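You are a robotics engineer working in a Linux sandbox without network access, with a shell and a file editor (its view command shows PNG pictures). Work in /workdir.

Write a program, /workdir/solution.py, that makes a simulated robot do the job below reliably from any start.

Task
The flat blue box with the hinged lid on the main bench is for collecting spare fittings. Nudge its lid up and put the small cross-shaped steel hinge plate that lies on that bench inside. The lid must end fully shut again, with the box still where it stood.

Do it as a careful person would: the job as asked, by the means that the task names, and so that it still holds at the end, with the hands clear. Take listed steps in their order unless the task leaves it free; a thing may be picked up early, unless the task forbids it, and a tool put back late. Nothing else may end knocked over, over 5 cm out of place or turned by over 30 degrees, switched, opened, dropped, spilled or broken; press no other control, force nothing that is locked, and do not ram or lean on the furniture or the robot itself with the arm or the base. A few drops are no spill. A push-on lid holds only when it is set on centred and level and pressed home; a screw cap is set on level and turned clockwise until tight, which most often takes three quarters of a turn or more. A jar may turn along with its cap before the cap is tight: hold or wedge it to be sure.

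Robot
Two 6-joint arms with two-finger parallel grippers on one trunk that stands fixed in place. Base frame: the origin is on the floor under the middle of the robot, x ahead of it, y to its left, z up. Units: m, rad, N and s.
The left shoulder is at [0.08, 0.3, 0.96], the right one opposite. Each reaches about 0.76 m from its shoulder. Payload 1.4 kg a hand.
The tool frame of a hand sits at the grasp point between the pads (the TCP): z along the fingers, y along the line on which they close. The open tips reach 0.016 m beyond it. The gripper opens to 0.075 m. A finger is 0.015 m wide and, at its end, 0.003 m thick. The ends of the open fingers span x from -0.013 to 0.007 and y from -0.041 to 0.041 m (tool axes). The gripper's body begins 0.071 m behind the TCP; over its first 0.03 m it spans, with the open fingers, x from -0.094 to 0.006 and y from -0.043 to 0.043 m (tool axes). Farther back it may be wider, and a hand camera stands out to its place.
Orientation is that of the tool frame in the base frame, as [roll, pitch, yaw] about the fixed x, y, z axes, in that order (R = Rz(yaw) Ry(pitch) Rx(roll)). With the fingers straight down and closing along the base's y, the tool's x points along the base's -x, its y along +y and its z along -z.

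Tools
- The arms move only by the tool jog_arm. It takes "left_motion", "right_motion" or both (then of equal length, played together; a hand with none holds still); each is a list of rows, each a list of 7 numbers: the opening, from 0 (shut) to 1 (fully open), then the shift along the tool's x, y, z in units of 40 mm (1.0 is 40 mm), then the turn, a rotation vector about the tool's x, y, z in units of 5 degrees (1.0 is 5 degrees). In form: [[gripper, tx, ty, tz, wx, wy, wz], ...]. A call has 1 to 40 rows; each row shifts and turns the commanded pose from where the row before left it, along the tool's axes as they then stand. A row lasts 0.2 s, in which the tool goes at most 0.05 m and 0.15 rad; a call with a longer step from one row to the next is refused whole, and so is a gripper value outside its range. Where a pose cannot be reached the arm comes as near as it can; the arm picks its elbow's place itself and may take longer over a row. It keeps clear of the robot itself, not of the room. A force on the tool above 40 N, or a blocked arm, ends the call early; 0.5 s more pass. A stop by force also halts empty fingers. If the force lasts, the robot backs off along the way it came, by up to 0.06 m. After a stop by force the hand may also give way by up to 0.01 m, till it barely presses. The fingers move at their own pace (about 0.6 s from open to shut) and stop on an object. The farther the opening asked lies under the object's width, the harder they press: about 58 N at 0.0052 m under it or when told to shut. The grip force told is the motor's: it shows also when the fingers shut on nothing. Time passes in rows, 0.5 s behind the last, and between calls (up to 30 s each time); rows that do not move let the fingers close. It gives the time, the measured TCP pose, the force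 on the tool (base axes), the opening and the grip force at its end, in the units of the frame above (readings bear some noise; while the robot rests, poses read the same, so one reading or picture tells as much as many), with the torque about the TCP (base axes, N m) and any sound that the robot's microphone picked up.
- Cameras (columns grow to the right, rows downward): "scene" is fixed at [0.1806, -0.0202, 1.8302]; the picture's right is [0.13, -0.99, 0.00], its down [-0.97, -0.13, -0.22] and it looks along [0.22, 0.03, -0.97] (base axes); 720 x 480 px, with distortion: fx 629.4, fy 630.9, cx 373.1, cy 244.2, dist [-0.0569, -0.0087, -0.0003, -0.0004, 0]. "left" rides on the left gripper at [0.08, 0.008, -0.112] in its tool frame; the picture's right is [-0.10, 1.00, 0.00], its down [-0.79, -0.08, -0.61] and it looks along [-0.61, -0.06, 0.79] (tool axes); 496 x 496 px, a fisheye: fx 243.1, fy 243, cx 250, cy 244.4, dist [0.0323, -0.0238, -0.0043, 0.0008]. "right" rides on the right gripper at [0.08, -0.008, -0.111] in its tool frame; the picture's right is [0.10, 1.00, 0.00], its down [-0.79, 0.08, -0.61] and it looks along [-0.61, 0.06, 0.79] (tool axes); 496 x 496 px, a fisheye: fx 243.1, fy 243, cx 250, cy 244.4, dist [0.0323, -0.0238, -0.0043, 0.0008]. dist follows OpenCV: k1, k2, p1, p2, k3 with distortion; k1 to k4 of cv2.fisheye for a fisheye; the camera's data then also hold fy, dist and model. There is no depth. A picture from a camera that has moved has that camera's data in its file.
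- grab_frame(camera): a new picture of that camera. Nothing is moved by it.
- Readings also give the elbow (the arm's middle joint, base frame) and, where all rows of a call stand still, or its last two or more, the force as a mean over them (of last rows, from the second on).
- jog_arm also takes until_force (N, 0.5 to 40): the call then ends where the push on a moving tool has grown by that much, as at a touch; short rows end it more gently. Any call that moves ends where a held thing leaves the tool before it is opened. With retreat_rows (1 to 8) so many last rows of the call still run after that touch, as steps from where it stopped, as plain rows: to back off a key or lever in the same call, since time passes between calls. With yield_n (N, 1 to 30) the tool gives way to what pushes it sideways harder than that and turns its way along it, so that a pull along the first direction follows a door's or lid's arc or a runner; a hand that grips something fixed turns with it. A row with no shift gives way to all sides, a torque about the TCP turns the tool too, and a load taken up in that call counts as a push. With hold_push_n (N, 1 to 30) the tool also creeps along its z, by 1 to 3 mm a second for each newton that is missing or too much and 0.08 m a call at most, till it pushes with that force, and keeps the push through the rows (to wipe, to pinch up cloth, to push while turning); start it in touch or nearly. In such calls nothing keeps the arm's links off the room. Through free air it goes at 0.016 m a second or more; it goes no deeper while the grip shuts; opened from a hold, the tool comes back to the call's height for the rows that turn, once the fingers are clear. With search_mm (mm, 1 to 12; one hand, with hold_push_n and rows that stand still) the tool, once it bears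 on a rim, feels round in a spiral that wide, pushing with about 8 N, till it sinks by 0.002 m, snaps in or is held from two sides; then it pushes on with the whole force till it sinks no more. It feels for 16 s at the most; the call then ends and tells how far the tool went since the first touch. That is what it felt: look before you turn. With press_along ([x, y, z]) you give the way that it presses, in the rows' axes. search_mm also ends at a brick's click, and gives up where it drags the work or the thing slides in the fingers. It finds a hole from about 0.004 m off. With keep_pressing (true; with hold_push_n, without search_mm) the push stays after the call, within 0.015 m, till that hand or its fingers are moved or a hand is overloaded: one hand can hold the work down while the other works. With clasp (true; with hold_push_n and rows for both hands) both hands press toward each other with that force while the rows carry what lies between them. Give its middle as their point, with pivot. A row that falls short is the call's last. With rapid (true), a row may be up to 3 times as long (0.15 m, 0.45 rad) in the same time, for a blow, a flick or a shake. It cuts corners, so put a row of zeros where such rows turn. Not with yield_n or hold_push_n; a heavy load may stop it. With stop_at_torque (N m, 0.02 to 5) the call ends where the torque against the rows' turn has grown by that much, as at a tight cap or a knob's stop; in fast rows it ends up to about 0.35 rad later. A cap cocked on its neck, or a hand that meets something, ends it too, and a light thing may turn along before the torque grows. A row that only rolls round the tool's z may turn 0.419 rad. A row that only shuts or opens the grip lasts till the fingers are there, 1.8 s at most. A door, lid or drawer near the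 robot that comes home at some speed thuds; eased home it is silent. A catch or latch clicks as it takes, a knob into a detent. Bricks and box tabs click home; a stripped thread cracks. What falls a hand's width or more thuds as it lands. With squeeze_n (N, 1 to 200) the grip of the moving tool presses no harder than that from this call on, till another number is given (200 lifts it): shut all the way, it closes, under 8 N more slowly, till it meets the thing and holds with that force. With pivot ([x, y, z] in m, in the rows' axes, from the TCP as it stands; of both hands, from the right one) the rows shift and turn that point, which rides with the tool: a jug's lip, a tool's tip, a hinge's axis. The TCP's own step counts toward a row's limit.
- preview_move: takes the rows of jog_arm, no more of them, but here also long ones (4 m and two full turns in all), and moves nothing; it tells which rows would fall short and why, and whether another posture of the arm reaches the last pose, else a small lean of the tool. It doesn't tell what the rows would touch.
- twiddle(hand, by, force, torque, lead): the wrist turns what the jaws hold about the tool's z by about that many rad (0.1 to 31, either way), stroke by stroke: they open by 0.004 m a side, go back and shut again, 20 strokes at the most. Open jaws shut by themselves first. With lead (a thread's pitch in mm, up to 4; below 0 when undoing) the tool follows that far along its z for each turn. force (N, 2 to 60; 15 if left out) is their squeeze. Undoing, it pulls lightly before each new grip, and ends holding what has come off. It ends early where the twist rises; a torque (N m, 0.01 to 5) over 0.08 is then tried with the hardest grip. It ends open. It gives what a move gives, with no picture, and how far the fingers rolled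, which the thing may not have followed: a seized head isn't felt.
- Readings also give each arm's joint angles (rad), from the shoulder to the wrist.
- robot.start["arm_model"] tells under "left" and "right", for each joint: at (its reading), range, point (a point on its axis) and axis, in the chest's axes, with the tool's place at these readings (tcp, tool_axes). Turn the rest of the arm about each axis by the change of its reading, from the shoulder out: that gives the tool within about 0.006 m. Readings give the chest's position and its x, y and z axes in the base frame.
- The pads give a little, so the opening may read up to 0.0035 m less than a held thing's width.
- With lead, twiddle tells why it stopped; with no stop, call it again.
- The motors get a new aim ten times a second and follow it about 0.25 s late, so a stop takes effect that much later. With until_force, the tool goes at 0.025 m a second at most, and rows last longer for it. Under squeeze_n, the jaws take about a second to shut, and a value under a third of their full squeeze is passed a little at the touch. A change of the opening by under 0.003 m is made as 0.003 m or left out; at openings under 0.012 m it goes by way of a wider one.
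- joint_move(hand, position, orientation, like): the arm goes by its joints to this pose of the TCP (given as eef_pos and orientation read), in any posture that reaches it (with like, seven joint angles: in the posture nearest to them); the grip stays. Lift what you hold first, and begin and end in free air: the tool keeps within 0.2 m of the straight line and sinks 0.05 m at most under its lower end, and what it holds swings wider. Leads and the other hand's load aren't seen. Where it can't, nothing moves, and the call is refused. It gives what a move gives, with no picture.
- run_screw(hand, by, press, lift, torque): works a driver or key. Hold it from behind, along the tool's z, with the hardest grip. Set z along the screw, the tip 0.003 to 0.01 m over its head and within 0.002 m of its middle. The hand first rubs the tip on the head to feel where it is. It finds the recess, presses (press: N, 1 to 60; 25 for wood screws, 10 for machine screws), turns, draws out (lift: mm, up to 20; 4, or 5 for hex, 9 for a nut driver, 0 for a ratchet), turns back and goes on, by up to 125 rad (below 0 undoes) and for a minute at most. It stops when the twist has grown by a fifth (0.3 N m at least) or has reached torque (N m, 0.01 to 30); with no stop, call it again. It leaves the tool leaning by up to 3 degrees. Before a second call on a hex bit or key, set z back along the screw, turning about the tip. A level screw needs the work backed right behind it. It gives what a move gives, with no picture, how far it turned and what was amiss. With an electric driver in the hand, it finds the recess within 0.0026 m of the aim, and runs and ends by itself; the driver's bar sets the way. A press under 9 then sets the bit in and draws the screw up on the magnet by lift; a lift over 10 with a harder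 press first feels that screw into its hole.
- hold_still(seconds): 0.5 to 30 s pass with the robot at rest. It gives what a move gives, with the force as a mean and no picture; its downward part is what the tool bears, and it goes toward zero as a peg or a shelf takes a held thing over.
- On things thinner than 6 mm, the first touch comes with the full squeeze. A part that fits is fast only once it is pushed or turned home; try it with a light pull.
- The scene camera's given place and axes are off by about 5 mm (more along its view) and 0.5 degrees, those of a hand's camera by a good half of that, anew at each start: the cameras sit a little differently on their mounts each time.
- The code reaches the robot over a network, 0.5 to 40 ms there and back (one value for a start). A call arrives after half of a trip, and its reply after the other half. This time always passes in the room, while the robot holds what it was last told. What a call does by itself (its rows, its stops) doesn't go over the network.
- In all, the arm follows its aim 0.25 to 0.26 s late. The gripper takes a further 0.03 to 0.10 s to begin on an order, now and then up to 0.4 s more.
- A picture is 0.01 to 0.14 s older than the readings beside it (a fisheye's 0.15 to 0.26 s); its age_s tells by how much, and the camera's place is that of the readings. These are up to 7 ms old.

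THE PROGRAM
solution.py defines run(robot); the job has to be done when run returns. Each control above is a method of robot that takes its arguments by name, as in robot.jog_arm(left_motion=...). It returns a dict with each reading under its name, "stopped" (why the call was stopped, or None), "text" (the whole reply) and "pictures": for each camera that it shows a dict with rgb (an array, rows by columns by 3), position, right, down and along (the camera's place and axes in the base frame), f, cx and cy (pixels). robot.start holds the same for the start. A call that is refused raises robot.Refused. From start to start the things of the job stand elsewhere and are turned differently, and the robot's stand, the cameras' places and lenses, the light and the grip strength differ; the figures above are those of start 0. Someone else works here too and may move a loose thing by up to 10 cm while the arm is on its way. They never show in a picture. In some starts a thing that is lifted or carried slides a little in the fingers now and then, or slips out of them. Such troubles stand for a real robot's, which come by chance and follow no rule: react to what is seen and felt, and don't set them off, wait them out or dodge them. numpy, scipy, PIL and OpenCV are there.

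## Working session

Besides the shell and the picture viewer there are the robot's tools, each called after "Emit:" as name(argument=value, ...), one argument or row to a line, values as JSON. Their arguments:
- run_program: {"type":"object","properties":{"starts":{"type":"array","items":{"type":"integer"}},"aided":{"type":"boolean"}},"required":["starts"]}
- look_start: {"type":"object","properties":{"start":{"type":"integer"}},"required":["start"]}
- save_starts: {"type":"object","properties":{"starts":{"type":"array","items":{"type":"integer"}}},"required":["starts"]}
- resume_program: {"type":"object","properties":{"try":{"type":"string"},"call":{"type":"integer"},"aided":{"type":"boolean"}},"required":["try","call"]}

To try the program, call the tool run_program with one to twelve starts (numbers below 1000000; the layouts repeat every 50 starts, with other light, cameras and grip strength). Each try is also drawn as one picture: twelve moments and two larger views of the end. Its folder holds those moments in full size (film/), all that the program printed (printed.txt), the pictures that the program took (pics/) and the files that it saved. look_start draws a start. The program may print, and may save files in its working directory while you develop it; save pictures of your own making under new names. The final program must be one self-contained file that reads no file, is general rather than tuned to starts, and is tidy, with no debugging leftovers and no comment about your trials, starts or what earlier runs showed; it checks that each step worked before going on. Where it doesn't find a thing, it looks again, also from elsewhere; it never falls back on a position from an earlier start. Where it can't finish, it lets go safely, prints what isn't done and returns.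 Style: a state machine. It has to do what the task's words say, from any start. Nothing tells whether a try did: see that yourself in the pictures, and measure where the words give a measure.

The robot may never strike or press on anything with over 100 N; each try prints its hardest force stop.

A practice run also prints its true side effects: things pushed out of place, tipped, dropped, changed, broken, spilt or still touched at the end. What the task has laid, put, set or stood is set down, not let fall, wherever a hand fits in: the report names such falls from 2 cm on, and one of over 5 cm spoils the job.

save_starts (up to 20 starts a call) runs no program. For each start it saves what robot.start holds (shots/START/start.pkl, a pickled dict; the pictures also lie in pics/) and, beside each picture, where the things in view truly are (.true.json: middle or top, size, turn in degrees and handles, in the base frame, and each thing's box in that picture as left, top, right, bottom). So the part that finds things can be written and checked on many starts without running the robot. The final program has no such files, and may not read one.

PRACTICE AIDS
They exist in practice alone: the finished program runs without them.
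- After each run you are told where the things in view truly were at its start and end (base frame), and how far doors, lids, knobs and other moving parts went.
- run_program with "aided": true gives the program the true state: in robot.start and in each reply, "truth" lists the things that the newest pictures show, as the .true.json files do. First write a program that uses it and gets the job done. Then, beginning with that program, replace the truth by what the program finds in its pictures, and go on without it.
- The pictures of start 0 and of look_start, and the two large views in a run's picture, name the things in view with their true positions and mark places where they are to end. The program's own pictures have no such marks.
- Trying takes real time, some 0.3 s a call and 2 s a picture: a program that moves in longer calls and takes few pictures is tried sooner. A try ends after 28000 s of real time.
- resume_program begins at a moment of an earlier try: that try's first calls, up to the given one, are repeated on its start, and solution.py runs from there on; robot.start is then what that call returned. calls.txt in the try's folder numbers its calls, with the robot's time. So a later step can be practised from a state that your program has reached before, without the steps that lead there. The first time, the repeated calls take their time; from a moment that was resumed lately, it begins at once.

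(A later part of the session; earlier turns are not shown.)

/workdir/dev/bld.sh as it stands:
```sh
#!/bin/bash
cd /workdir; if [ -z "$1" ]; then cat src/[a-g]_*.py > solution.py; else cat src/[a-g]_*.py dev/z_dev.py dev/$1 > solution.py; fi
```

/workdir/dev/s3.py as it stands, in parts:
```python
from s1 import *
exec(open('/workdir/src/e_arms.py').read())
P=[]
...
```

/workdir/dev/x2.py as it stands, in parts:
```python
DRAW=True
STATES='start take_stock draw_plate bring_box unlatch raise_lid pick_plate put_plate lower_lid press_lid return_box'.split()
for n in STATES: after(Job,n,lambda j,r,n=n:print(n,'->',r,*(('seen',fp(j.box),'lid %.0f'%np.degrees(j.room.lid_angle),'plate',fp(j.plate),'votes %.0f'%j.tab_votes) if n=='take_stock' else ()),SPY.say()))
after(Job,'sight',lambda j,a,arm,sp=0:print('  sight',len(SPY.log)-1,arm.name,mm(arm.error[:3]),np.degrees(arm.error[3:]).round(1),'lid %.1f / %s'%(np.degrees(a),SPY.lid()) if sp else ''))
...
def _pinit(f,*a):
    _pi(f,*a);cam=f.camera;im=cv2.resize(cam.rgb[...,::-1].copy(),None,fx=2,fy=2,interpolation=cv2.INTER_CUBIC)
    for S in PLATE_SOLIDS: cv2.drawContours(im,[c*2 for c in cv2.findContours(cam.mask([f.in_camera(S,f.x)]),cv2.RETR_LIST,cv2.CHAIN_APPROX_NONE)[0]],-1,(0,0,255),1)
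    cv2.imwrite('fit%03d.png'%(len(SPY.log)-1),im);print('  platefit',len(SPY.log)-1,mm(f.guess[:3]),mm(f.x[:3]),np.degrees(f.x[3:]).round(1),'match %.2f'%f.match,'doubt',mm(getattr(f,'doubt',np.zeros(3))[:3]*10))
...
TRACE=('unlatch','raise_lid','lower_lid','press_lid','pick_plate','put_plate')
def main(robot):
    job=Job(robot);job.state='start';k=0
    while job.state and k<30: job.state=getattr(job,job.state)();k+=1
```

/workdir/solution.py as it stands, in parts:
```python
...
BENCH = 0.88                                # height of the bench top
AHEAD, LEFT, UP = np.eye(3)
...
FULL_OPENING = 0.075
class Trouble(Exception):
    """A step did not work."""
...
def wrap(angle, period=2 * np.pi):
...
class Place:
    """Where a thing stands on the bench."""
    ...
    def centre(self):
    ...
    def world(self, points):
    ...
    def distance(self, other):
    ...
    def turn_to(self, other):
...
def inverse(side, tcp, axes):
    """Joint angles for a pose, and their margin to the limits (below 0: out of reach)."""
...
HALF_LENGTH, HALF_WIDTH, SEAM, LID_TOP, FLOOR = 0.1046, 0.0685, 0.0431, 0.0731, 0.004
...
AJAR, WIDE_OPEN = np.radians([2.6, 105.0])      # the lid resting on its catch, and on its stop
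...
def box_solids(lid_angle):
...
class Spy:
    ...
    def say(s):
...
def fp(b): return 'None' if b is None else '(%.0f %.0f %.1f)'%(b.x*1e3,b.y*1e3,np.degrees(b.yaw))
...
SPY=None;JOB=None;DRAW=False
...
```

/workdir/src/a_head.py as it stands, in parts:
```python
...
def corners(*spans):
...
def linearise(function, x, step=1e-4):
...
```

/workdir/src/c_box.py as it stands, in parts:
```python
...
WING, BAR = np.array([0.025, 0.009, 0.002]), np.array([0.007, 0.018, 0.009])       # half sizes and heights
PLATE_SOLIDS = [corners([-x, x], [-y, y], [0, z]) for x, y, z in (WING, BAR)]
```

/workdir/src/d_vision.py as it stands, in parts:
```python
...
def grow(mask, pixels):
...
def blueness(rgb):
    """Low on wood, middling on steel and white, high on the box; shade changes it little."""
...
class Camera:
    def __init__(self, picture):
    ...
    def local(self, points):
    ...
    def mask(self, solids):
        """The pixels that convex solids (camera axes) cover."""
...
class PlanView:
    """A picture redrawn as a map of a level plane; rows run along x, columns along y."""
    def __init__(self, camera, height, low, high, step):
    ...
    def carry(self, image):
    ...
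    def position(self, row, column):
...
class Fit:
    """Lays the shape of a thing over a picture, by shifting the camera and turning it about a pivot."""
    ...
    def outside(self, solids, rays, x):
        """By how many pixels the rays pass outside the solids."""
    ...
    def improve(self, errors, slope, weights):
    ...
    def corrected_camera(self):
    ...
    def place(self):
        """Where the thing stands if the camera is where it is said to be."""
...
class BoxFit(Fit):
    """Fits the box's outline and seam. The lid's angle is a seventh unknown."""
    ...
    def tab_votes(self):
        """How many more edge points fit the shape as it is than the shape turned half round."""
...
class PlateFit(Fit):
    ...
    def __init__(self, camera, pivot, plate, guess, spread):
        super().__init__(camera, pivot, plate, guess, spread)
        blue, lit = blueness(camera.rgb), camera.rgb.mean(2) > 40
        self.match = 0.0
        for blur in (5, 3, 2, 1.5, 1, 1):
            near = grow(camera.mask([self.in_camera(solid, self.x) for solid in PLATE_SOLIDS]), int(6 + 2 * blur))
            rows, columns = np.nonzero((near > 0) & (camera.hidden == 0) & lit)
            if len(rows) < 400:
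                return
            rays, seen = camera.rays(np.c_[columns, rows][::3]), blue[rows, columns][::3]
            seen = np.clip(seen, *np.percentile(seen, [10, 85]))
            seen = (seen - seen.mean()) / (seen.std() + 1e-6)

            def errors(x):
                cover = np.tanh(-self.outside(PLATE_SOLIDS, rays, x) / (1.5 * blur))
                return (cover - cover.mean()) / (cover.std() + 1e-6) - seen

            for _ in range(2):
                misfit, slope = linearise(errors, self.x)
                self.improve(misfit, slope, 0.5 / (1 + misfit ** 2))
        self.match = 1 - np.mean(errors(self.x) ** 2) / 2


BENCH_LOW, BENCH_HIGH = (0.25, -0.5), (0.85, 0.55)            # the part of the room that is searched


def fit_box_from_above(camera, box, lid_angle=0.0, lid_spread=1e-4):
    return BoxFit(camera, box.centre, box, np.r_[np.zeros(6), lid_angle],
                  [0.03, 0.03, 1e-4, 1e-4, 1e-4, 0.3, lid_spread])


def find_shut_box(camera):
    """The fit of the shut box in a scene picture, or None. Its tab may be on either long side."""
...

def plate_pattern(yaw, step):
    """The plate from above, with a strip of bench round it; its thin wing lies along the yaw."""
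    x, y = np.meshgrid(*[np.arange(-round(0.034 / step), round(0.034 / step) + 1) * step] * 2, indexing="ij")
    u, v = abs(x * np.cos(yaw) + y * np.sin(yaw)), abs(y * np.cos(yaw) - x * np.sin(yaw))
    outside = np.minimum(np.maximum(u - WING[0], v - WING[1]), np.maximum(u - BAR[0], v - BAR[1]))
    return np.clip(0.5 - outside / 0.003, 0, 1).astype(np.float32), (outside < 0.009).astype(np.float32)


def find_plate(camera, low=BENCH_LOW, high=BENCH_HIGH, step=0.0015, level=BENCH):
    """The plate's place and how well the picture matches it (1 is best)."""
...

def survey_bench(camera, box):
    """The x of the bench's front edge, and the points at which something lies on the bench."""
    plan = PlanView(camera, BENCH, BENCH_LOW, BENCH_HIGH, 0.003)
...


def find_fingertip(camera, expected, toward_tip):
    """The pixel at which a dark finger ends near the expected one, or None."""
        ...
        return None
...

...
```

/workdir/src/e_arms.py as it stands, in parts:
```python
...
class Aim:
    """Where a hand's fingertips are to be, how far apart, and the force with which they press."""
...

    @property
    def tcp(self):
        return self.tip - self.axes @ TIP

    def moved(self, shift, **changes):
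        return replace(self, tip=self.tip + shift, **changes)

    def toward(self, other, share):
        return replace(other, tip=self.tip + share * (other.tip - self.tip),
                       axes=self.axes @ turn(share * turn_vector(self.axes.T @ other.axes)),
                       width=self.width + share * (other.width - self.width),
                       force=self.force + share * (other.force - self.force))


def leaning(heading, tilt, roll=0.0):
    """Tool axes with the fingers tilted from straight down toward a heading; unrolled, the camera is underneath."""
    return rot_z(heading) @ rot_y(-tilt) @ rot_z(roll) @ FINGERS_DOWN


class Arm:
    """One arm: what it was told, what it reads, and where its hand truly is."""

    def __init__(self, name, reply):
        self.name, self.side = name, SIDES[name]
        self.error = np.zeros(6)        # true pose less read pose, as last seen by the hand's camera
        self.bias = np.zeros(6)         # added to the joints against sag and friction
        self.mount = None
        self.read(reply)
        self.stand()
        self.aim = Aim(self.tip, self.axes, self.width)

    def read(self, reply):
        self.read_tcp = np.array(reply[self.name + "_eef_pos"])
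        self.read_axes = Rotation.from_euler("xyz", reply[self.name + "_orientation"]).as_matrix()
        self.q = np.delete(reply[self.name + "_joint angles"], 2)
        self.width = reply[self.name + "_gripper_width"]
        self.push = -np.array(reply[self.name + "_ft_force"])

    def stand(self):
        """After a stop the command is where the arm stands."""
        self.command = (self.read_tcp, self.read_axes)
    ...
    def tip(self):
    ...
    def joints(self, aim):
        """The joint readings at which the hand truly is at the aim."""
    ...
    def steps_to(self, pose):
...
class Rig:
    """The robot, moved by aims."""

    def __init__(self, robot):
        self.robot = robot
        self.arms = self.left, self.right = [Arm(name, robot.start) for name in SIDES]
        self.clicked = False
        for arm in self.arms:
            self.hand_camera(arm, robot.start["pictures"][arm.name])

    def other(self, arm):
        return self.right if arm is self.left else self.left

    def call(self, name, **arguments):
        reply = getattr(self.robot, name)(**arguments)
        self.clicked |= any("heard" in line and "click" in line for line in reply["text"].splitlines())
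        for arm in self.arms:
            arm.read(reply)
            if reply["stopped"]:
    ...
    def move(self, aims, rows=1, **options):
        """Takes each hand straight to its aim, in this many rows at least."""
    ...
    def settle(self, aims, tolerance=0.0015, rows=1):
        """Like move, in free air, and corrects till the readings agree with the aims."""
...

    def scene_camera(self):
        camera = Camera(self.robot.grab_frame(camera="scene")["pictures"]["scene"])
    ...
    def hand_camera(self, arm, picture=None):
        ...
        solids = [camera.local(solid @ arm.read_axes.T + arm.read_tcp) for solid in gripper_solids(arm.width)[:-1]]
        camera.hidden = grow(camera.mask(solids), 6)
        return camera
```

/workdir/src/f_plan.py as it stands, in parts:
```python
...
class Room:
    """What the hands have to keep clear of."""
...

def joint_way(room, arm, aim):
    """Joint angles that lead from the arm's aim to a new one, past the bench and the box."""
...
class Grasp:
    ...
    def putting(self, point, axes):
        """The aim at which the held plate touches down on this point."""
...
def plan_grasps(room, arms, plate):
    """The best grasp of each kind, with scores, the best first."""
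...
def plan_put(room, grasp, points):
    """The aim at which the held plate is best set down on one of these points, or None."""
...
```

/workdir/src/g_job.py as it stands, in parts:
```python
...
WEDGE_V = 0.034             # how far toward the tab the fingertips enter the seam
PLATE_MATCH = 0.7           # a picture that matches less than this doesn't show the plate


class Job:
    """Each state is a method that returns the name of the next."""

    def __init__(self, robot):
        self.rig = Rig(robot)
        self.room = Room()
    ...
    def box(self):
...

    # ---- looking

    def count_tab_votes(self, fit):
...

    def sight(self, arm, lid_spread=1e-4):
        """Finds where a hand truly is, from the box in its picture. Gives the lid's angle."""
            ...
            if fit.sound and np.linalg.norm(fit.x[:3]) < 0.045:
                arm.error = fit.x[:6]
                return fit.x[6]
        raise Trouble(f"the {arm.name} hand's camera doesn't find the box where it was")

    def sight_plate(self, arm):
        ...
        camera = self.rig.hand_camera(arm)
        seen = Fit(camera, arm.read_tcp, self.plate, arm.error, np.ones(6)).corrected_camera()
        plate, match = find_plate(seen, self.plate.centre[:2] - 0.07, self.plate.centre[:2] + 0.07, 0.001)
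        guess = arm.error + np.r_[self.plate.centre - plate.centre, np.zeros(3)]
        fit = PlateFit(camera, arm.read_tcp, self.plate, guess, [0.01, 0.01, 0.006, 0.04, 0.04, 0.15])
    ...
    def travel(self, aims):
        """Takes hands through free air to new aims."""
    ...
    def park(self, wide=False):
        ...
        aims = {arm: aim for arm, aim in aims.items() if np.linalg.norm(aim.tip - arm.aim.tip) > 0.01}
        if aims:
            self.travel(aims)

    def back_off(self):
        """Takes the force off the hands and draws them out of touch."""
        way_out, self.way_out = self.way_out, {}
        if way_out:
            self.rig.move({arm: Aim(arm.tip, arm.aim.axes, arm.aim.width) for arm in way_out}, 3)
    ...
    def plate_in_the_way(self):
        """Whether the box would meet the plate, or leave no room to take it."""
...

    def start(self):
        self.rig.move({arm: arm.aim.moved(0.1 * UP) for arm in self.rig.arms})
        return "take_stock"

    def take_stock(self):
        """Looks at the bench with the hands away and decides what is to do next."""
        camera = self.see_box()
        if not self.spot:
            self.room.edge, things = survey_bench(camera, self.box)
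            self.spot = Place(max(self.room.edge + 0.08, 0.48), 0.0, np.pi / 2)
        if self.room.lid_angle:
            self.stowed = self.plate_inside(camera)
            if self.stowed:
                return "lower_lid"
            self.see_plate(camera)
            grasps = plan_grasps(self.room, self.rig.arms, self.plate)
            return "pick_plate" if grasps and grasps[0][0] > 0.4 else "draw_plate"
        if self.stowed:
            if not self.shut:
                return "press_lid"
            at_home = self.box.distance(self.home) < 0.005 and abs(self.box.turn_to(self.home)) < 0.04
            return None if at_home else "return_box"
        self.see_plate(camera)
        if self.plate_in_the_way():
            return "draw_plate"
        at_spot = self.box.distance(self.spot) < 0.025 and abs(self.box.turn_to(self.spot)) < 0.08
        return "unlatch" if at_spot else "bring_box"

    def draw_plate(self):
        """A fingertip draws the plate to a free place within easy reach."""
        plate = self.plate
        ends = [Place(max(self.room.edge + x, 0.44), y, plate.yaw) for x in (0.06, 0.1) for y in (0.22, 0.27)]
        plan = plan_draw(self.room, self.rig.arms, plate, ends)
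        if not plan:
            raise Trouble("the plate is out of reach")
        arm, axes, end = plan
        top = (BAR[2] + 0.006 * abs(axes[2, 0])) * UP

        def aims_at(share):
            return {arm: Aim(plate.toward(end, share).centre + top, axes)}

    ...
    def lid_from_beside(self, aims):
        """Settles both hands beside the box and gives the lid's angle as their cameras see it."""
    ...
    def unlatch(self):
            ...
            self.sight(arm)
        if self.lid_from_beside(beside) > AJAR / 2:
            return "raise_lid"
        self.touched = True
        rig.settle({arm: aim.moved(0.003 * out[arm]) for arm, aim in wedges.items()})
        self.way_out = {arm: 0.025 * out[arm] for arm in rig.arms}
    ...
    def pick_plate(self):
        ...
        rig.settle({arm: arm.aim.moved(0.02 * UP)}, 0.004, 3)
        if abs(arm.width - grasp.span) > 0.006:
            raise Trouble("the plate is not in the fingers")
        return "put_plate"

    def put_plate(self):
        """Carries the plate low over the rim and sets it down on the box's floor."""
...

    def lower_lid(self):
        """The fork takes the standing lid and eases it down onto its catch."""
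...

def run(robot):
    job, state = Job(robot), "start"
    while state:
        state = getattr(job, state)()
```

View /workdir/dev/c.png

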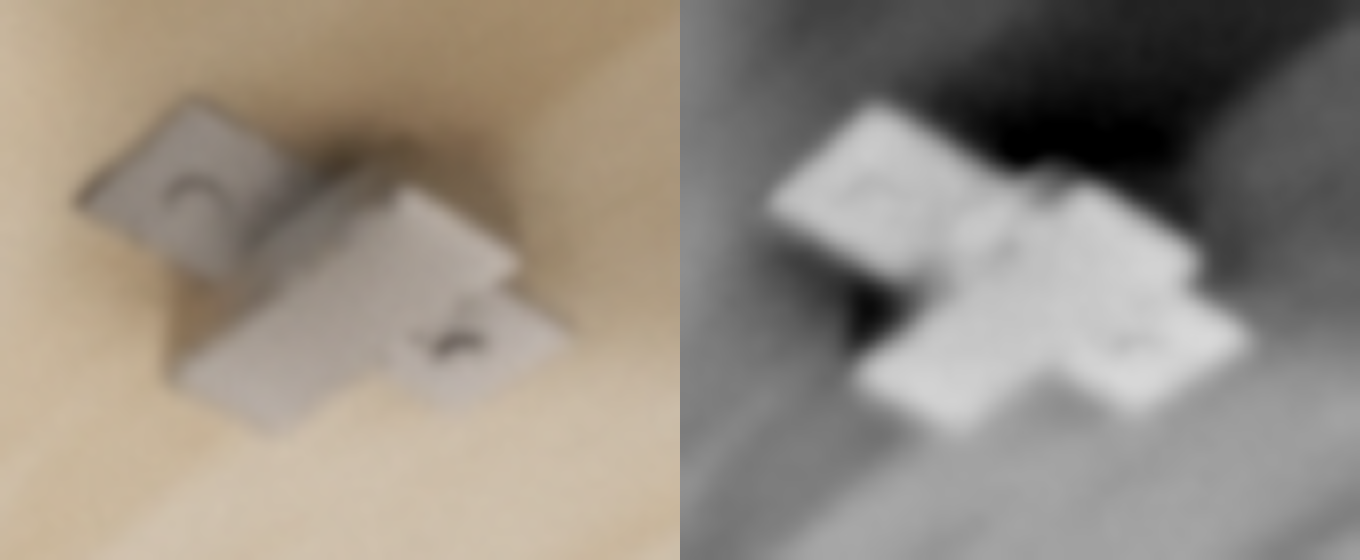

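```bash
cd /workdir; python3 - <<'E'
import re
p='src/c_box.py';s=open(p).read()
s=s.replace("""PLATE_SOLIDS = [corners([-x, x], [-y, y], [0, z]) for x, y, z in (WING, BAR)]
""","""PLATE_SOLIDS = [corners([-x, x], [-y, y], [0, z]) for x, y, z in (WING, BAR)]
# The bar's ends mirror the bench, so they don't count toward the grey patch that a picture shows.
PLATE_GREY = [PLATE_SOLIDS[0], corners([-BAR[0], BAR[0]], [-BAR[1], BAR[1]], [BAR[2] - 0.001, BAR[2]]),
              corners([-BAR[0], BAR[0]], [-WING[1], WING[1]], [0, BAR[2]])]
""")
open(p,'w').write(s)
p='src/d_vision.py';s=open(p).read()
old=s[s.index("            rays, seen = camera.rays(np.c_[columns, rows][::3])"):s.index("BENCH_LOW, BENCH_HIGH =")]
new='''            pixels, seen = np.c_[columns, rows][::3], blue[rows, columns][::3]
            rays, shading = camera.rays(pixels), np.linalg.qr(np.c_[pixels, np.ones(len(pixels))])[0]

            def standard(values):
                values = values - shading @ (shading.T @ values)
                return values / (values.std() + 1e-6)

            seen = standard(np.clip(seen, *np.percentile(seen, [20, 90])))

            def errors(x):
                return standard(np.tanh(-self.outside(PLATE_GREY, rays, x) / (1.5 * blur))) - seen

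            for _ in range(2):
                misfit, slope = linearise(errors, self.x)
                self.improve(misfit, slope, 1 / (1 + misfit ** 2))
        self.match = 1 - np.mean(errors(self.x) ** 2) / 2


'''
s=s.replace(old,new)
open(p,'w').write(s)
p='dev/x2.py';s=open(p).read()
s=s.replace("for S in PLATE_SOLIDS: cv2","for S in PLATE_GREY: cv2")
open(p,'w').write(s)
E
dev/bld.sh x2.py
```

```text
(no output)
```

Emit:
run_program(
  starts=[72],
  aided=true,
)

```text
start 72: the program crashed; ended at 13 s after 8 calls; force stops 0; side effects: none; picture: runs/059_start72/film.png
truly, at the start (base frame, m): hinge plate middle [0.598, 0.165, 0.884], turned 180.0 degrees; round knob middle [0.635, -0.258, 0.892], turned 90.0 degrees; lunch box middle [0.536, -0.06, 0.901], turned -97.0 degrees; lunch box lid middle [0.533, -0.06, 0.947], turned to -0.0 degrees (shut 0.0, open 105.0); filled trim board middle [0.8, -0.35, 0.889], turned -88.0 degrees; freshly glued block middle [0.51, 0.69, 0.905], turned -88.0 degrees; freshly glued block middle [0.57, 0.69, 0.905], turned -90.0 degrees; dark pine sample middle [0.675, 0.64, 0.89], turned -87.0 degrees; mitred return piece middle [0.77, -0.55, 0.889], turned -90.0 degrees
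truly, at the end (base frame, m): hinge plate middle [0.646, 0.229, 0.884], turned 178.0 degrees; lunch box lid middle [0.533, -0.06, 0.947], turned to -0.0 degrees (shut 0.0, open 105.0); lunch box middle [0.536, -0.06, 0.901], turned -97.0 degrees; middle runner screw middle [0.84, 0.35, 0.91], slid to 0.0 (shut 0.0, open 0.014); marked drawer front middle [0.84, -0.03, 0.901], turned -90.0 degrees; freshly filled sample board middle [0.55, -0.73, 0.889], turned -93.0 degrees; round knob middle [0.635, -0.258, 0.892], turned 90.0 degrees
truly, parts that move: lunch box lid turns from 0 (shut) to 105 (open) degrees: -0 at the start, -0 to -0 on the way, -0 at the end; middle runner screw slides from 0 (shut) to 14 (open) mm: 0 at the start, 0 to 0 on the way, 0 at the end
start -> take_stock #1 t2 true (536 -60 83.1) lid -0.0 tilt 0 plate [0.598, 0.165, 0.884] t0
take_stock -> draw_plate seen (537 -54 82.6) lid 0 plate (602 172 -2.0) votes 26 #3 t4  plate [0.598, 0.165, 0.884] t0
  platefit 5 [-5 12 0] [2 17 5] [ 0.1  4.7 -3.6] match 0.93 doubt [15 14 16]
  platefit 8 [-67 -52 5] [-56 -52 3] [0.3 2.  0. ] match 0.95 doubt [16 12 15]
TROUBLE in draw_plate the plate is no longer where it was #8 t13 true (536 -60 83.1) lid -0.0 tilt 0 plate [0.646, 0.229, 0.884] t0
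end #8 t13 true (536 -60 83.1) lid -0.0 tilt 0 plate [0.646, 0.229, 0.884] t0 cpu 2
Traceback (most recent call last):
  File "solution.py", line 1502, in run
    try: main(SPY)
         ~~~~^^^^^
  File "solution.py", line 1523, in main
    while job.state and k<30: job.state=getattr(job,job.state)();k+=1
                                        ~~~~~~~~~~~~~~~~~~~~~~^^
  File "solution.py", line 1486, in new
    try: r=old(self,*a,**k)
           ~~~^^^^^^^^^^^^^
  File "solution.py", line 1260, in draw_plate
    self.sight_plate(arm)
    ~~~~~~~~~~~~~~~~^^^^^
  File "solution.py", line 1129, in sight_plate
    raise Trouble("the plate is no longer where it was")
<run_path>.Trouble: the plate is no longer where it was
```

```bash
cd /workdir; python3 - <<'E'
p='src/g_job.py';s=open(p).read()

s=s.replace('''PLATE_MATCH = 0.7           # a picture that matches less than this doesn't show the plate
''','''PLATE_MATCH = 0.7           # a picture that matches less than this doesn't show the plate
SURE_OF_TAB = 15            # so many edge points tell the tab from the hinge

# How often each state may be entered.
STOWING = {"see_plate": 40, "draw_plate": 8, "bring_box": 14, "unlatch": 5, "raise_lid": 4, "pick_plate": 8}
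TRIES = {"start": 1, "see_box": 70, **STOWING, "put_plate": 10, "put_plate_back": 3,
         "lower_lid": 4, "press_lid": 4, "return_box": 14}
''')

a=s.index("    def __init__(self, robot):");b=s.index("    @property\n    def box")
s=s[:a]+'''    def __init__(self, robot):
        self.rig = Rig(robot)
        self.room = Room()
        self.tries = dict(TRIES)
        self.scene = None           # the newest scene picture
        self.home = None            # where the box stood
        self.spot = None            # where it is opened, with its tab toward the robot
        self.tab_votes = 0.0        # the evidence that the tab is on the side where it is taken to be
        self.plate = None           # where the plate was last seen on the bench
        self.grasp = None
        self.way_out = {}           # the shifts by which hands in touch with something back off
        self.shut = True
        self.touched = self.stowed = self.given_up = False

'''+s[b:]

a=s.index("    # ---- looking");b=s.index("    def sight(self")
s=s[:a]+'''    @property
    def lid_up(self):
        return self.room.lid_angle > AJAR

    @property
    def at_home(self):
        """Whether the box stands where it stood; a miss that several slides didn't mend is left."""
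        slack = 1 + 0.15 * (TRIES["return_box"] - self.tries["return_box"])
        return self.box.distance(self.home) < 0.004 * slack and abs(self.box.turn_to(self.home)) < 0.03 * slack

    # ---- looking

    def count_tab_votes(self, fit):
        """Weighs on which side the tab is. Tells whether the box was taken the wrong way round."""
        self.tab_votes += fit.tab_votes()
        if self.tab_votes >= -2:
            return False
        self.tab_votes = -self.tab_votes
        self.room.box, self.home = (replace(place, yaw=wrap(place.yaw + np.pi)) for place in (self.box, self.home))
        return True

    def views(self):
        """Pictures of the bench: the one at hand, one with the arms farther aside, and one from each hand."""
        yield self.scene
        self.park(wide=True)
        yield self.rig.scene_camera()
        for arm in self.rig.arms:
            self.travel({arm: lookout(arm)})
            self.sight(arm)
            yield self.true_camera(arm, self.rig.hand_camera(arm))
            self.park()

    def true_camera(self, arm, camera):
        return Fit(camera, arm.read_tcp, self.box, arm.error, np.ones(6)).corrected_camera()

    def plate_inside(self, camera):
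        reach = np.array([0.13, 0.13])
        plate, match = find_plate(camera, self.box.centre[:2] - reach, self.box.centre[:2] + reach, level=BENCH + FLOOR)
        return match > 0.6 and (abs(self.box.local(plate.centre)[:2]) < [0.09, 0.055]).all()

'''+s[b:]

s=s.replace('''                arm.error = fit.x[:6]
                return fit.x[6]
''','''                if self.shut and self.tab_votes < 3 * SURE_OF_TAB and self.count_tab_votes(fit):
                    raise Trouble("the tab is on the other side")
                arm.error = fit.x[:6]
                return fit.x[6]
''')
s=s.replace('''        seen = Fit(camera, arm.read_tcp, self.plate, arm.error, np.ones(6)).corrected_camera()
        plate, match = find_plate(seen, self.plate.centre[:2] - 0.07, self.plate.centre[:2] + 0.07, 0.001)
''','''        near = self.plate.centre[:2]
        plate, _ = find_plate(self.true_camera(arm, camera), near - 0.07, near + 0.07, 0.001)
''')
s=s.replace('''        if aims:
            self.travel(aims)

''','''        if aims:
            self.travel(aims)
        for arm in aims:
            if arm.steps_to((arm.read_tcp, arm.read_axes)) > 1.5:
                self.rig.rejoin(arm)

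''')

a=s.index("    def start(self):");b=s.index("    def draw_plate")
s=s[:a]+'''    def start(self):
        self.rig.move({arm: arm.aim.moved(0.1 * UP) for arm in self.rig.arms})
        return "see_box"

    def see_box(self):
        """Finds the box and its lid in the scene picture, with the hands away."""
        for wide in (False, True):
            self.park(wide)
            self.scene = self.rig.scene_camera()
            fit = find_box(self.scene, self.box, may_be_open=not self.shut)
            if fit:
                break
        else:
            raise Trouble("the box is not to be seen")
        self.room.box, self.room.lid_angle = fit.place(), fit.guess[6]
        if not self.touched:
            self.home, self.room.edge = self.box, find_bench_edge(self.scene, self.box)
            self.spot = Place(max(self.room.edge + 0.08, 0.48), 0.0, np.pi / 2)
        if self.shut:
            self.count_tab_votes(fit)
        if not self.given_up and (self.lid_up or not self.stowed):
            return "see_plate"
        return self.next_to_tidy()

    def next_to_tidy(self):
        if self.lid_up:
            return "lower_lid"
        if not self.shut and self.tries["press_lid"]:
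            return "press_lid"
        return None if self.at_home else "return_box"

    def see_plate(self):
        """Finds the plate, in the box or on the bench, and picks the next step toward stowing it."""
        for camera in self.views():
            self.stowed = self.lid_up and self.plate_inside(camera)
            if self.stowed:
                self.park()
                return self.next_to_tidy()
            plate, match = find_plate(camera, (self.room.edge - 0.04, BENCH_LOW[1]))
            if match > PLATE_MATCH:
                break
        else:
            raise Trouble("the plate is not to be seen")
        self.plate = plate
        self.park()
        if self.lid_up:
            grasps = plan_grasps(self.room, self.rig.arms, plate)
            return "pick_plate" if grasps and (grasps[0][0] > 0.4 or not self.tries["draw_plate"]) else "draw_plate"
        if self.plate_in_the_way() and self.tries["draw_plate"] > 3:
            return "draw_plate"
        at_spot = self.box.distance(self.spot) < 0.025 and abs(self.box.turn_to(self.spot)) < 0.08
        return "unlatch" if at_spot else "bring_box"

'''+s[b:]
s=s.replace('"take_stock"','"see_box"')
s=s.replace('''        if self.lid_from_beside(beside) > AJAR / 2:
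            return "raise_lid"
        self.touched = True
''','''        if self.lid_from_beside(beside) > AJAR / 2 and not self.shut:
            return "raise_lid"
        if self.tab_votes < SURE_OF_TAB:
            raise Trouble("the tab can't be told from the hinge")
        self.touched, self.shut = True, False
''')
s=s.replace('''        if abs(arm.width - grasp.span) > 0.006:
            raise Trouble("the plate is not in the fingers")
''','''        if not self.holding:
            raise Trouble("the plate is not in the fingers")
''')
s=s.replace('''    # ---- looking
''','''    @property
    def holding(self):
        return bool(self.grasp) and abs(self.grasp.arm.width - self.grasp.span) < 0.007

    # ---- looking
''')
a=s.index("    def put_plate");b=s.index("    def lower_lid")
s=s[:a]+'''    def carry_to(self, aim, sight):
        """Carries the plate just above the height of the box's rim, sets it down at the aim and lets go."""
        rig, grasp = self.rig, self.grasp
        arm = grasp.arm
        over = grasp.putting(np.r_[aim.tip[:2], BENCH + SEAM + 0.008], aim.axes)
        self.way_out = {}
        rig.settle({arm: grasp.putting(np.r_[arm.aim.tip[:2], BENCH + SEAM + 0.008], arm.aim.axes)}, 0.003)
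        sight(arm)
        for share in (0.33, 0.5, 1.0):
            rig.settle({arm: arm.aim.toward(over, share)}, 0.004)
        sight(arm)
        rig.settle({arm: aim.moved(0.012 * UP)}, 0.002)
        bias = arm.bias
        rig.settle({arm: aim.moved(-0.002 * UP)}, rows=3)
        rig.move({arm: replace(arm.aim, width=grasp.span + 0.014)}, 4)
        arm.bias, self.grasp, self.way_out = bias, None, {arm: 0.08 * UP}
        self.back_off()
        return "see_box"

    def put_plate(self):
        aim = plan_put(self.room, self.grasp, [self.box.world([u, 0.008, FLOOR]) for u in (-0.03, 0, 0.03)])
        if not aim:
            return "put_plate_back"
        return self.carry_to(aim, self.sight)

    def put_plate_back(self):
        return self.carry_to(self.grasp.putting(self.grasp.plate.centre, self.grasp.aim.axes), lambda arm: None)

'''+s[b:]
a=s.index("\n\ndef run(robot):")
s=s[:a]+'''
    # ---- running the states

    def recover(self):
        """Gets the hands out of touch, and gives the state to go on with."""
        if self.holding:
            return "put_plate"
        if self.grasp:
            self.way_out, self.grasp = {self.grasp.arm: 0.05 * UP}, None
        self.back_off()
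        return "see_box"

    def step(self, state):
        """Runs a state, or finds the way on when it has been tried too often."""
        if not self.tries[state]:
            self.given_up = True
            return "put_plate_back" if state == "put_plate" else "see_box" if state in STOWING else None
        self.tries[state] -= 1
        try:
            return getattr(self, state)()
        except (Trouble, self.rig.robot.Refused) as trouble:
            print(f"{state}: {trouble}")
            return self.recover()

    def let_go(self):
        if self.grasp:
            arm = self.grasp.arm
            self.rig.move({arm: replace(arm.aim, width=self.grasp.span + 0.014)}, 4)
            self.way_out = {arm: 0.08 * UP}
        self.back_off()
        self.park()

    def left_undone(self):
        checks = (("the plate is not in the box", self.stowed), ("the lid is not shut", self.shut),
                  ("the box is not back in its place", not self.touched or self.at_home))
        return [words for words, done in checks if not done]


def run(robot):
    job, state = Job(robot), "start"
    try:
        while state:
            state = job.step(state)
        job.let_go()
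    except (Trouble, robot.Refused) as trouble:
        print(f"the hands could not be taken clear: {trouble}")
    undone = job.left_undone()
    print("Not done: " + "; ".join(undone) if undone else "Done: the plate is in the box, which is shut and in its place.")
'''
open(p,'w').write(s)

p='src/d_vision.py';s=open(p).read()
a=s.index("def plate_pattern")
s=s[:a]+'''def find_box(camera, expected, may_be_open):
    """The fit of the box in a scene picture, the way round that is expected; or None."""
    fits = [find_shut_box(camera)]
    if fits[0] and expected and abs(expected.turn_to(fits[0].place())) > np.pi / 2:
        fits = [fit_box_from_above(camera, replace(fits[0].place(), yaw=fits[0].place().yaw + np.pi))]
    if may_be_open:
        fits.append(fit_box_from_above(camera, expected, WIDE_OPEN))
    return max((fit for fit in fits if fit and fit.sound), key=lambda fit: fit.matches, default=None)


'''+s[a:]
a=s.index("def survey_bench");b=s.index("def find_fingertip")
s=s[:a]+'''def find_bench_edge(camera, box):
    """The x at which the bench's wood begins."""
    plan = PlanView(camera, BENCH, BENCH_LOW, BENCH_HIGH, 0.003)
    under_box = grow(camera.mask([camera.local(box.world(solid)) for solid in box_solids(0)]), 5)
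    free = plan.seen & (plan.carry(under_box) == 0)
    blue, light = blueness(plan.rgb), np.log(plan.rgb.mean(2) + 6)
    offset = plan.points - box.centre
    sure_bench = free & (abs(offset[..., 0] - 0.02) < 0.04) & (abs(offset[..., 1]) < 0.35)
    wood = (abs(blue - np.median(blue[sure_bench])) < 0.1) & (light > np.median(light[sure_bench]) - 0.2)
    middle = free & (abs(plan.points[..., 1]) < 0.3)
    share = (wood & middle).sum(1) / np.maximum(middle.sum(1), 1)
    return plan.position(np.cumsum(0.5 - share)[plan.points[:, 0, 0] < box.x].argmax() + 1, 0)[0]


'''+s[b:]
s=s.replace('''def fit_box_from_above(camera, box, lid_angle=0.0, lid_spread=1e-4):
    return BoxFit(camera, box.centre, box, np.r_[np.zeros(6), lid_angle],
                  [0.03, 0.03, 1e-4, 1e-4, 1e-4, 0.3, lid_spread])''','''def fit_box_from_above(camera, box, lid_angle=0.0):
    return BoxFit(camera, box.centre, box, np.r_[np.zeros(6), lid_angle], [0.03, 0.03, 1e-4, 1e-4, 1e-4, 0.3, 1e-4])''')
open(p,'w').write(s)

p='src/e_arms.py';s=open(p).read()
s=s.replace('''    def scene_camera(self):''','''    def rejoin(self, arm):
        """Sends an arm that has strayed from its command back to it, in the usual posture."""
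        tcp, axes = arm.command
        self.call("joint_move", hand=arm.name, position=tcp.tolist(),
                  orientation=Rotation.from_matrix(axes).as_euler("xyz").tolist(),
                  like=np.insert(arm.joints(arm.aim), 2, 0.0).tolist())

    def scene_camera(self):''')
s=s.replace('''        camera.hidden = grow(camera.mask(solids), 6)
''','''        camera.hidden = grow(camera.mask(solids), 6) | (camera.rgb.max(2) < 8)
''')
open(p,'w').write(s)

p='src/f_plan.py';s=open(p).read()
s=s.replace('''def joint_way(''','''def lookout(arm):
    """An aim high over the bench, from which the hand's camera looks down on it."""
    return Aim(np.array([0.5, 0.17 * arm.side, BENCH + 0.24]), leaning(-0.3 * arm.side, 0.85), FULL_OPENING)


def joint_way(''')
open(p,'w').write(s)

p='dev/x2.py';s=open(p).read()
s=s.replace("'start take_stock draw_plate","'see_box see_plate put_plate_back draw_plate")
s=s.replace("""*(('seen',fp(j.box),'lid %.0f'%np.degrees(j.room.lid_angle),'plate',fp(j.plate),'votes %.0f'%j.tab_votes) if n=='take_stock' else ()),SPY.say()""","""*(('seen',fp(j.box),'lid %.0f'%np.degrees(j.room.lid_angle),'votes %.0f'%j.tab_votes) if n=='see_box' else ('plate',fp(j.plate)) if n=='see_plate' else ()),SPY.say()""")
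s=s[:s.index("def main(robot)")]+'''_st=Job.step
def _step(j,state):
    j.state=state;return _st(j,state)
Job.step=_step
'''
open(p,'w').write(s)
E
dev/bld.sh x2.py; python3 - <<'E'
import sys;sys.path.insert(0,'/workdir')
from solution import *
class A: side=1
a=lookout(A);print(inverse(1,a.tcp,a.axes))
E
cat dev/s1.py | head -30
```

```text
(array([ 0.2834,  0.1698,  1.2248,  0.897 ,  1.5583, -0.011 ]), np.float64(0.4923280947775734))
import pickle,json,time,sys
for f in('a_head','b_kin','c_box','d_vision'): exec(open(f'/workdir/src/{f}.py').read())
np.set_printoptions(precision=3,suppress=True,linewidth=200)
def truebox(things):
    B=[x for x in things if x['name']=='lunch box' and 'centre' in x][0];L=[x for x in things if x['name']=='lunch box lid'][0]
    ax=np.array(L['axis']);yaw=np.arctan2(ax[1],ax[0]);d=np.array(L['handles'][0])-L['pivot']
    if abs(L['now'])<20: yaw=np.arctan2(d[1],d[0])-np.pi/2
    return Place(*B['centre'][:2],yaw)
def load(s):
    d=pickle.load(open(f'/workdir/shots/{s}/start.pkl','rb'));T=json.load(open(f'/workdir/shots/{s}/pics/000_scene.true.json'))['things']
    cam=Camera(d['pictures']['scene'])
    for h,sd in SIDES.items(): cam.hide_balls(*arm_balls(sd,np.delete(d[h+"_joint angles"],2),.075))
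    return d,T,cam
if __name__=='__main__':
  out=[]
  for s in range(50):
    d,T,cam=load(s);tb=truebox(T);P=[x for x in T if x['name']=='hinge plate'][0]
    t0=time.time();f=find_shut_box(cam);t1=time.time()
    if f is None: print(s,'NO BOX');continue
    b=f.place();p,sc=find_plate(cam);t2=time.time();e,th=survey_bench(cam,b)
    print(s,'box %.0f %.0f yaw %.1f m %d/%d tab %.0f'%((b.x-tb.x)*1e3,(b.y-tb.y)*1e3,np.degrees(tb.turn_to(b)),f.matches,len(f.edge_rays),f.tab_votes()),'| plate %.0f %.0f yaw %.0f sc %.2f'%((p.x-P['centre'][0])*1e3,(p.y-P['centre'][1])*1e3,np.degrees(wrap(p.yaw-np.radians(P['yaw']),np.pi)),sc),'| edge %.3f'%e,'t %.1f %.1f'%(t1-t0,t2-t1))
    if s<12:
        pl=PlanView(cam,BENCH,BENCH_LOW,BENCH_HIGH,.003);im=pl.rgb[...,::-1].copy();im[~pl.seen]//=2
        ij=((th[:,:2]-pl.low)/.003).round().astype(int);im[ij[:,0],ij[:,1]]=(0,0,255);im[int(round((e-.25)/.003))]=(0,255,0);out.append(im[::-1,::-1])
  cv2.imwrite('/workdir/dev/m0.png',np.vstack([np.hstack(out[i:i+3]) for i in range(0,12,3)]))
```

Emit:
run_program(
  starts=[72],
  aided=true,
)

```text
start 72: the program ran to its end; ended at 118 s after 105 calls; force stops 0; side effects: lunch box was pushed out of place; picture: runs/060_start72/film.png
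truly, at the start (base frame, m): hinge plate middle [0.598, 0.165, 0.884], turned 180.0 degrees; round knob middle [0.635, -0.258, 0.892], turned 90.0 degrees; lunch box middle [0.536, -0.06, 0.901], turned -97.0 degrees; lunch box lid middle [0.533, -0.06, 0.947], turned to -0.0 degrees (shut 0.0, open 105.0); filled trim board middle [0.8, -0.35, 0.889], turned -88.0 degrees; freshly glued block middle [0.51, 0.69, 0.905], turned -88.0 degrees; freshly glued block middle [0.57, 0.69, 0.905], turned -90.0 degrees; dark pine sample middle [0.675, 0.64, 0.89], turned -87.0 degrees; mitred return piece middle [0.77, -0.55, 0.889], turned -90.0 degrees
truly, at the end (base frame, m): hinge plate middle [0.646, 0.235, 0.884], turned 176.0 degrees; freshly glued block middle [0.51, 0.69, 0.905], turned -88.0 degrees; freshly glued block middle [0.57, 0.69, 0.905], turned -90.0 degrees; freshly filled sample board middle [0.55, -0.73, 0.889], turned -93.0 degrees; dark pine sample middle [0.675, 0.64, 0.89], turned -87.0 degrees; round knob middle [0.635, -0.258, 0.892], turned 90.0 degrees
truly, parts that move: lunch box lid turns from 0 (shut) to 105 (open) degrees: -0 at the start, -0 to 0.8 on the way, -0 at the end; middle runner screw slides from 0 (shut) to 14 (open) mm: 0 at the start, 0 to 0 on the way, 0 at the end
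646, 0.235, 0.884] t0
return_box: the left arm can't reach
see_box -> return_box seen (575 4 89.5) lid 0 votes 79 #95 t87  plate [0.646, 0.235, 0.884] t0
TROUBLE in return_box the left arm can't reach #95 t87  plate [0.646, 0.235, 0.884] t0
return_box: the left arm can't reach
see_box -> return_box seen (575 4 89.5) lid 0 votes 79 #96 t87  plate [0.646, 0.235, 0.884] t0
TROUBLE in return_box the left arm can't reach #96 t87  plate [0.646, 0.235, 0.884] t0
return_box: the left arm can't reach
see_box -> return_box seen (575 4 89.4) lid 0 votes 79 #97 t87  plate [0.646, 0.235, 0.884] t0
TROUBLE in return_box the left arm can't reach #97 t87  plate [0.646, 0.235, 0.884] t0
return_box: the left arm can't reach
see_box -> return_box seen (575 4 89.5) lid 0 votes 79 #98 t87  plate [0.646, 0.235, 0.884] t0
TROUBLE in return_box the left arm can't reach #98 t87  plate [0.646, 0.235, 0.884] t0
return_box: the left arm can't reach
see_box -> return_box seen (575 4 89.5) lid 0 votes 79 #99 t87  plate [0.646, 0.235, 0.884] t0
TROUBLE in return_box the left arm can't reach #99 t87  plate [0.646, 0.235, 0.884] t0
return_box: the left arm can't reach
see_box -> return_box seen (575 4 89.5) lid 0 votes 79 #100 t87  plate [0.646, 0.235, 0.884] t0
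TROUBLE in return_box the left arm can't reach #100 t87  plate [0.646, 0.235, 0.884] t0
return_box: the left arm can't reach
see_box -> return_box seen (575 4 89.5) lid 0 votes 79 #101 t87  plate [0.646, 0.235, 0.884] t0
TROUBLE in return_box the left arm can't reach #101 t87  plate [0.646, 0.235, 0.884] t0
return_box: the left arm can't reach
see_box -> return_box seen (575 4 89.5) lid 0 votes 79 #102 t87  plate [0.646, 0.235, 0.884] t0
TROUBLE in return_box the left arm can't reach #102 t87  plate [0.646, 0.235, 0.884] t0
return_box: the left arm can't reach
see_box -> return_box seen (575 4 89.4) lid 0 votes 79 #103 t87  plate [0.646, 0.235, 0.884] t0
TROUBLE in return_box the left arm can't reach #103 t87  plate [0.646, 0.235, 0.884] t0
return_box: the left arm can't reach
see_box -> return_box seen (575 4 89.5) lid 0 votes 79 #104 t87  plate [0.646, 0.235, 0.884] t0
TROUBLE in return_box the left arm can't reach #104 t87  plate [0.646, 0.235, 0.884] t0
return_box: the left arm can't reach
see_box -> return_box seen (575 4 89.5) lid 0 votes 79 #105 t87  plate [0.646, 0.235, 0.884] t0
Not done: the plate is not in the box; the lid is not shut; the box is not back in its place
end #105 t87  plate [0.646, 0.235, 0.884] t0 cpu 39
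```

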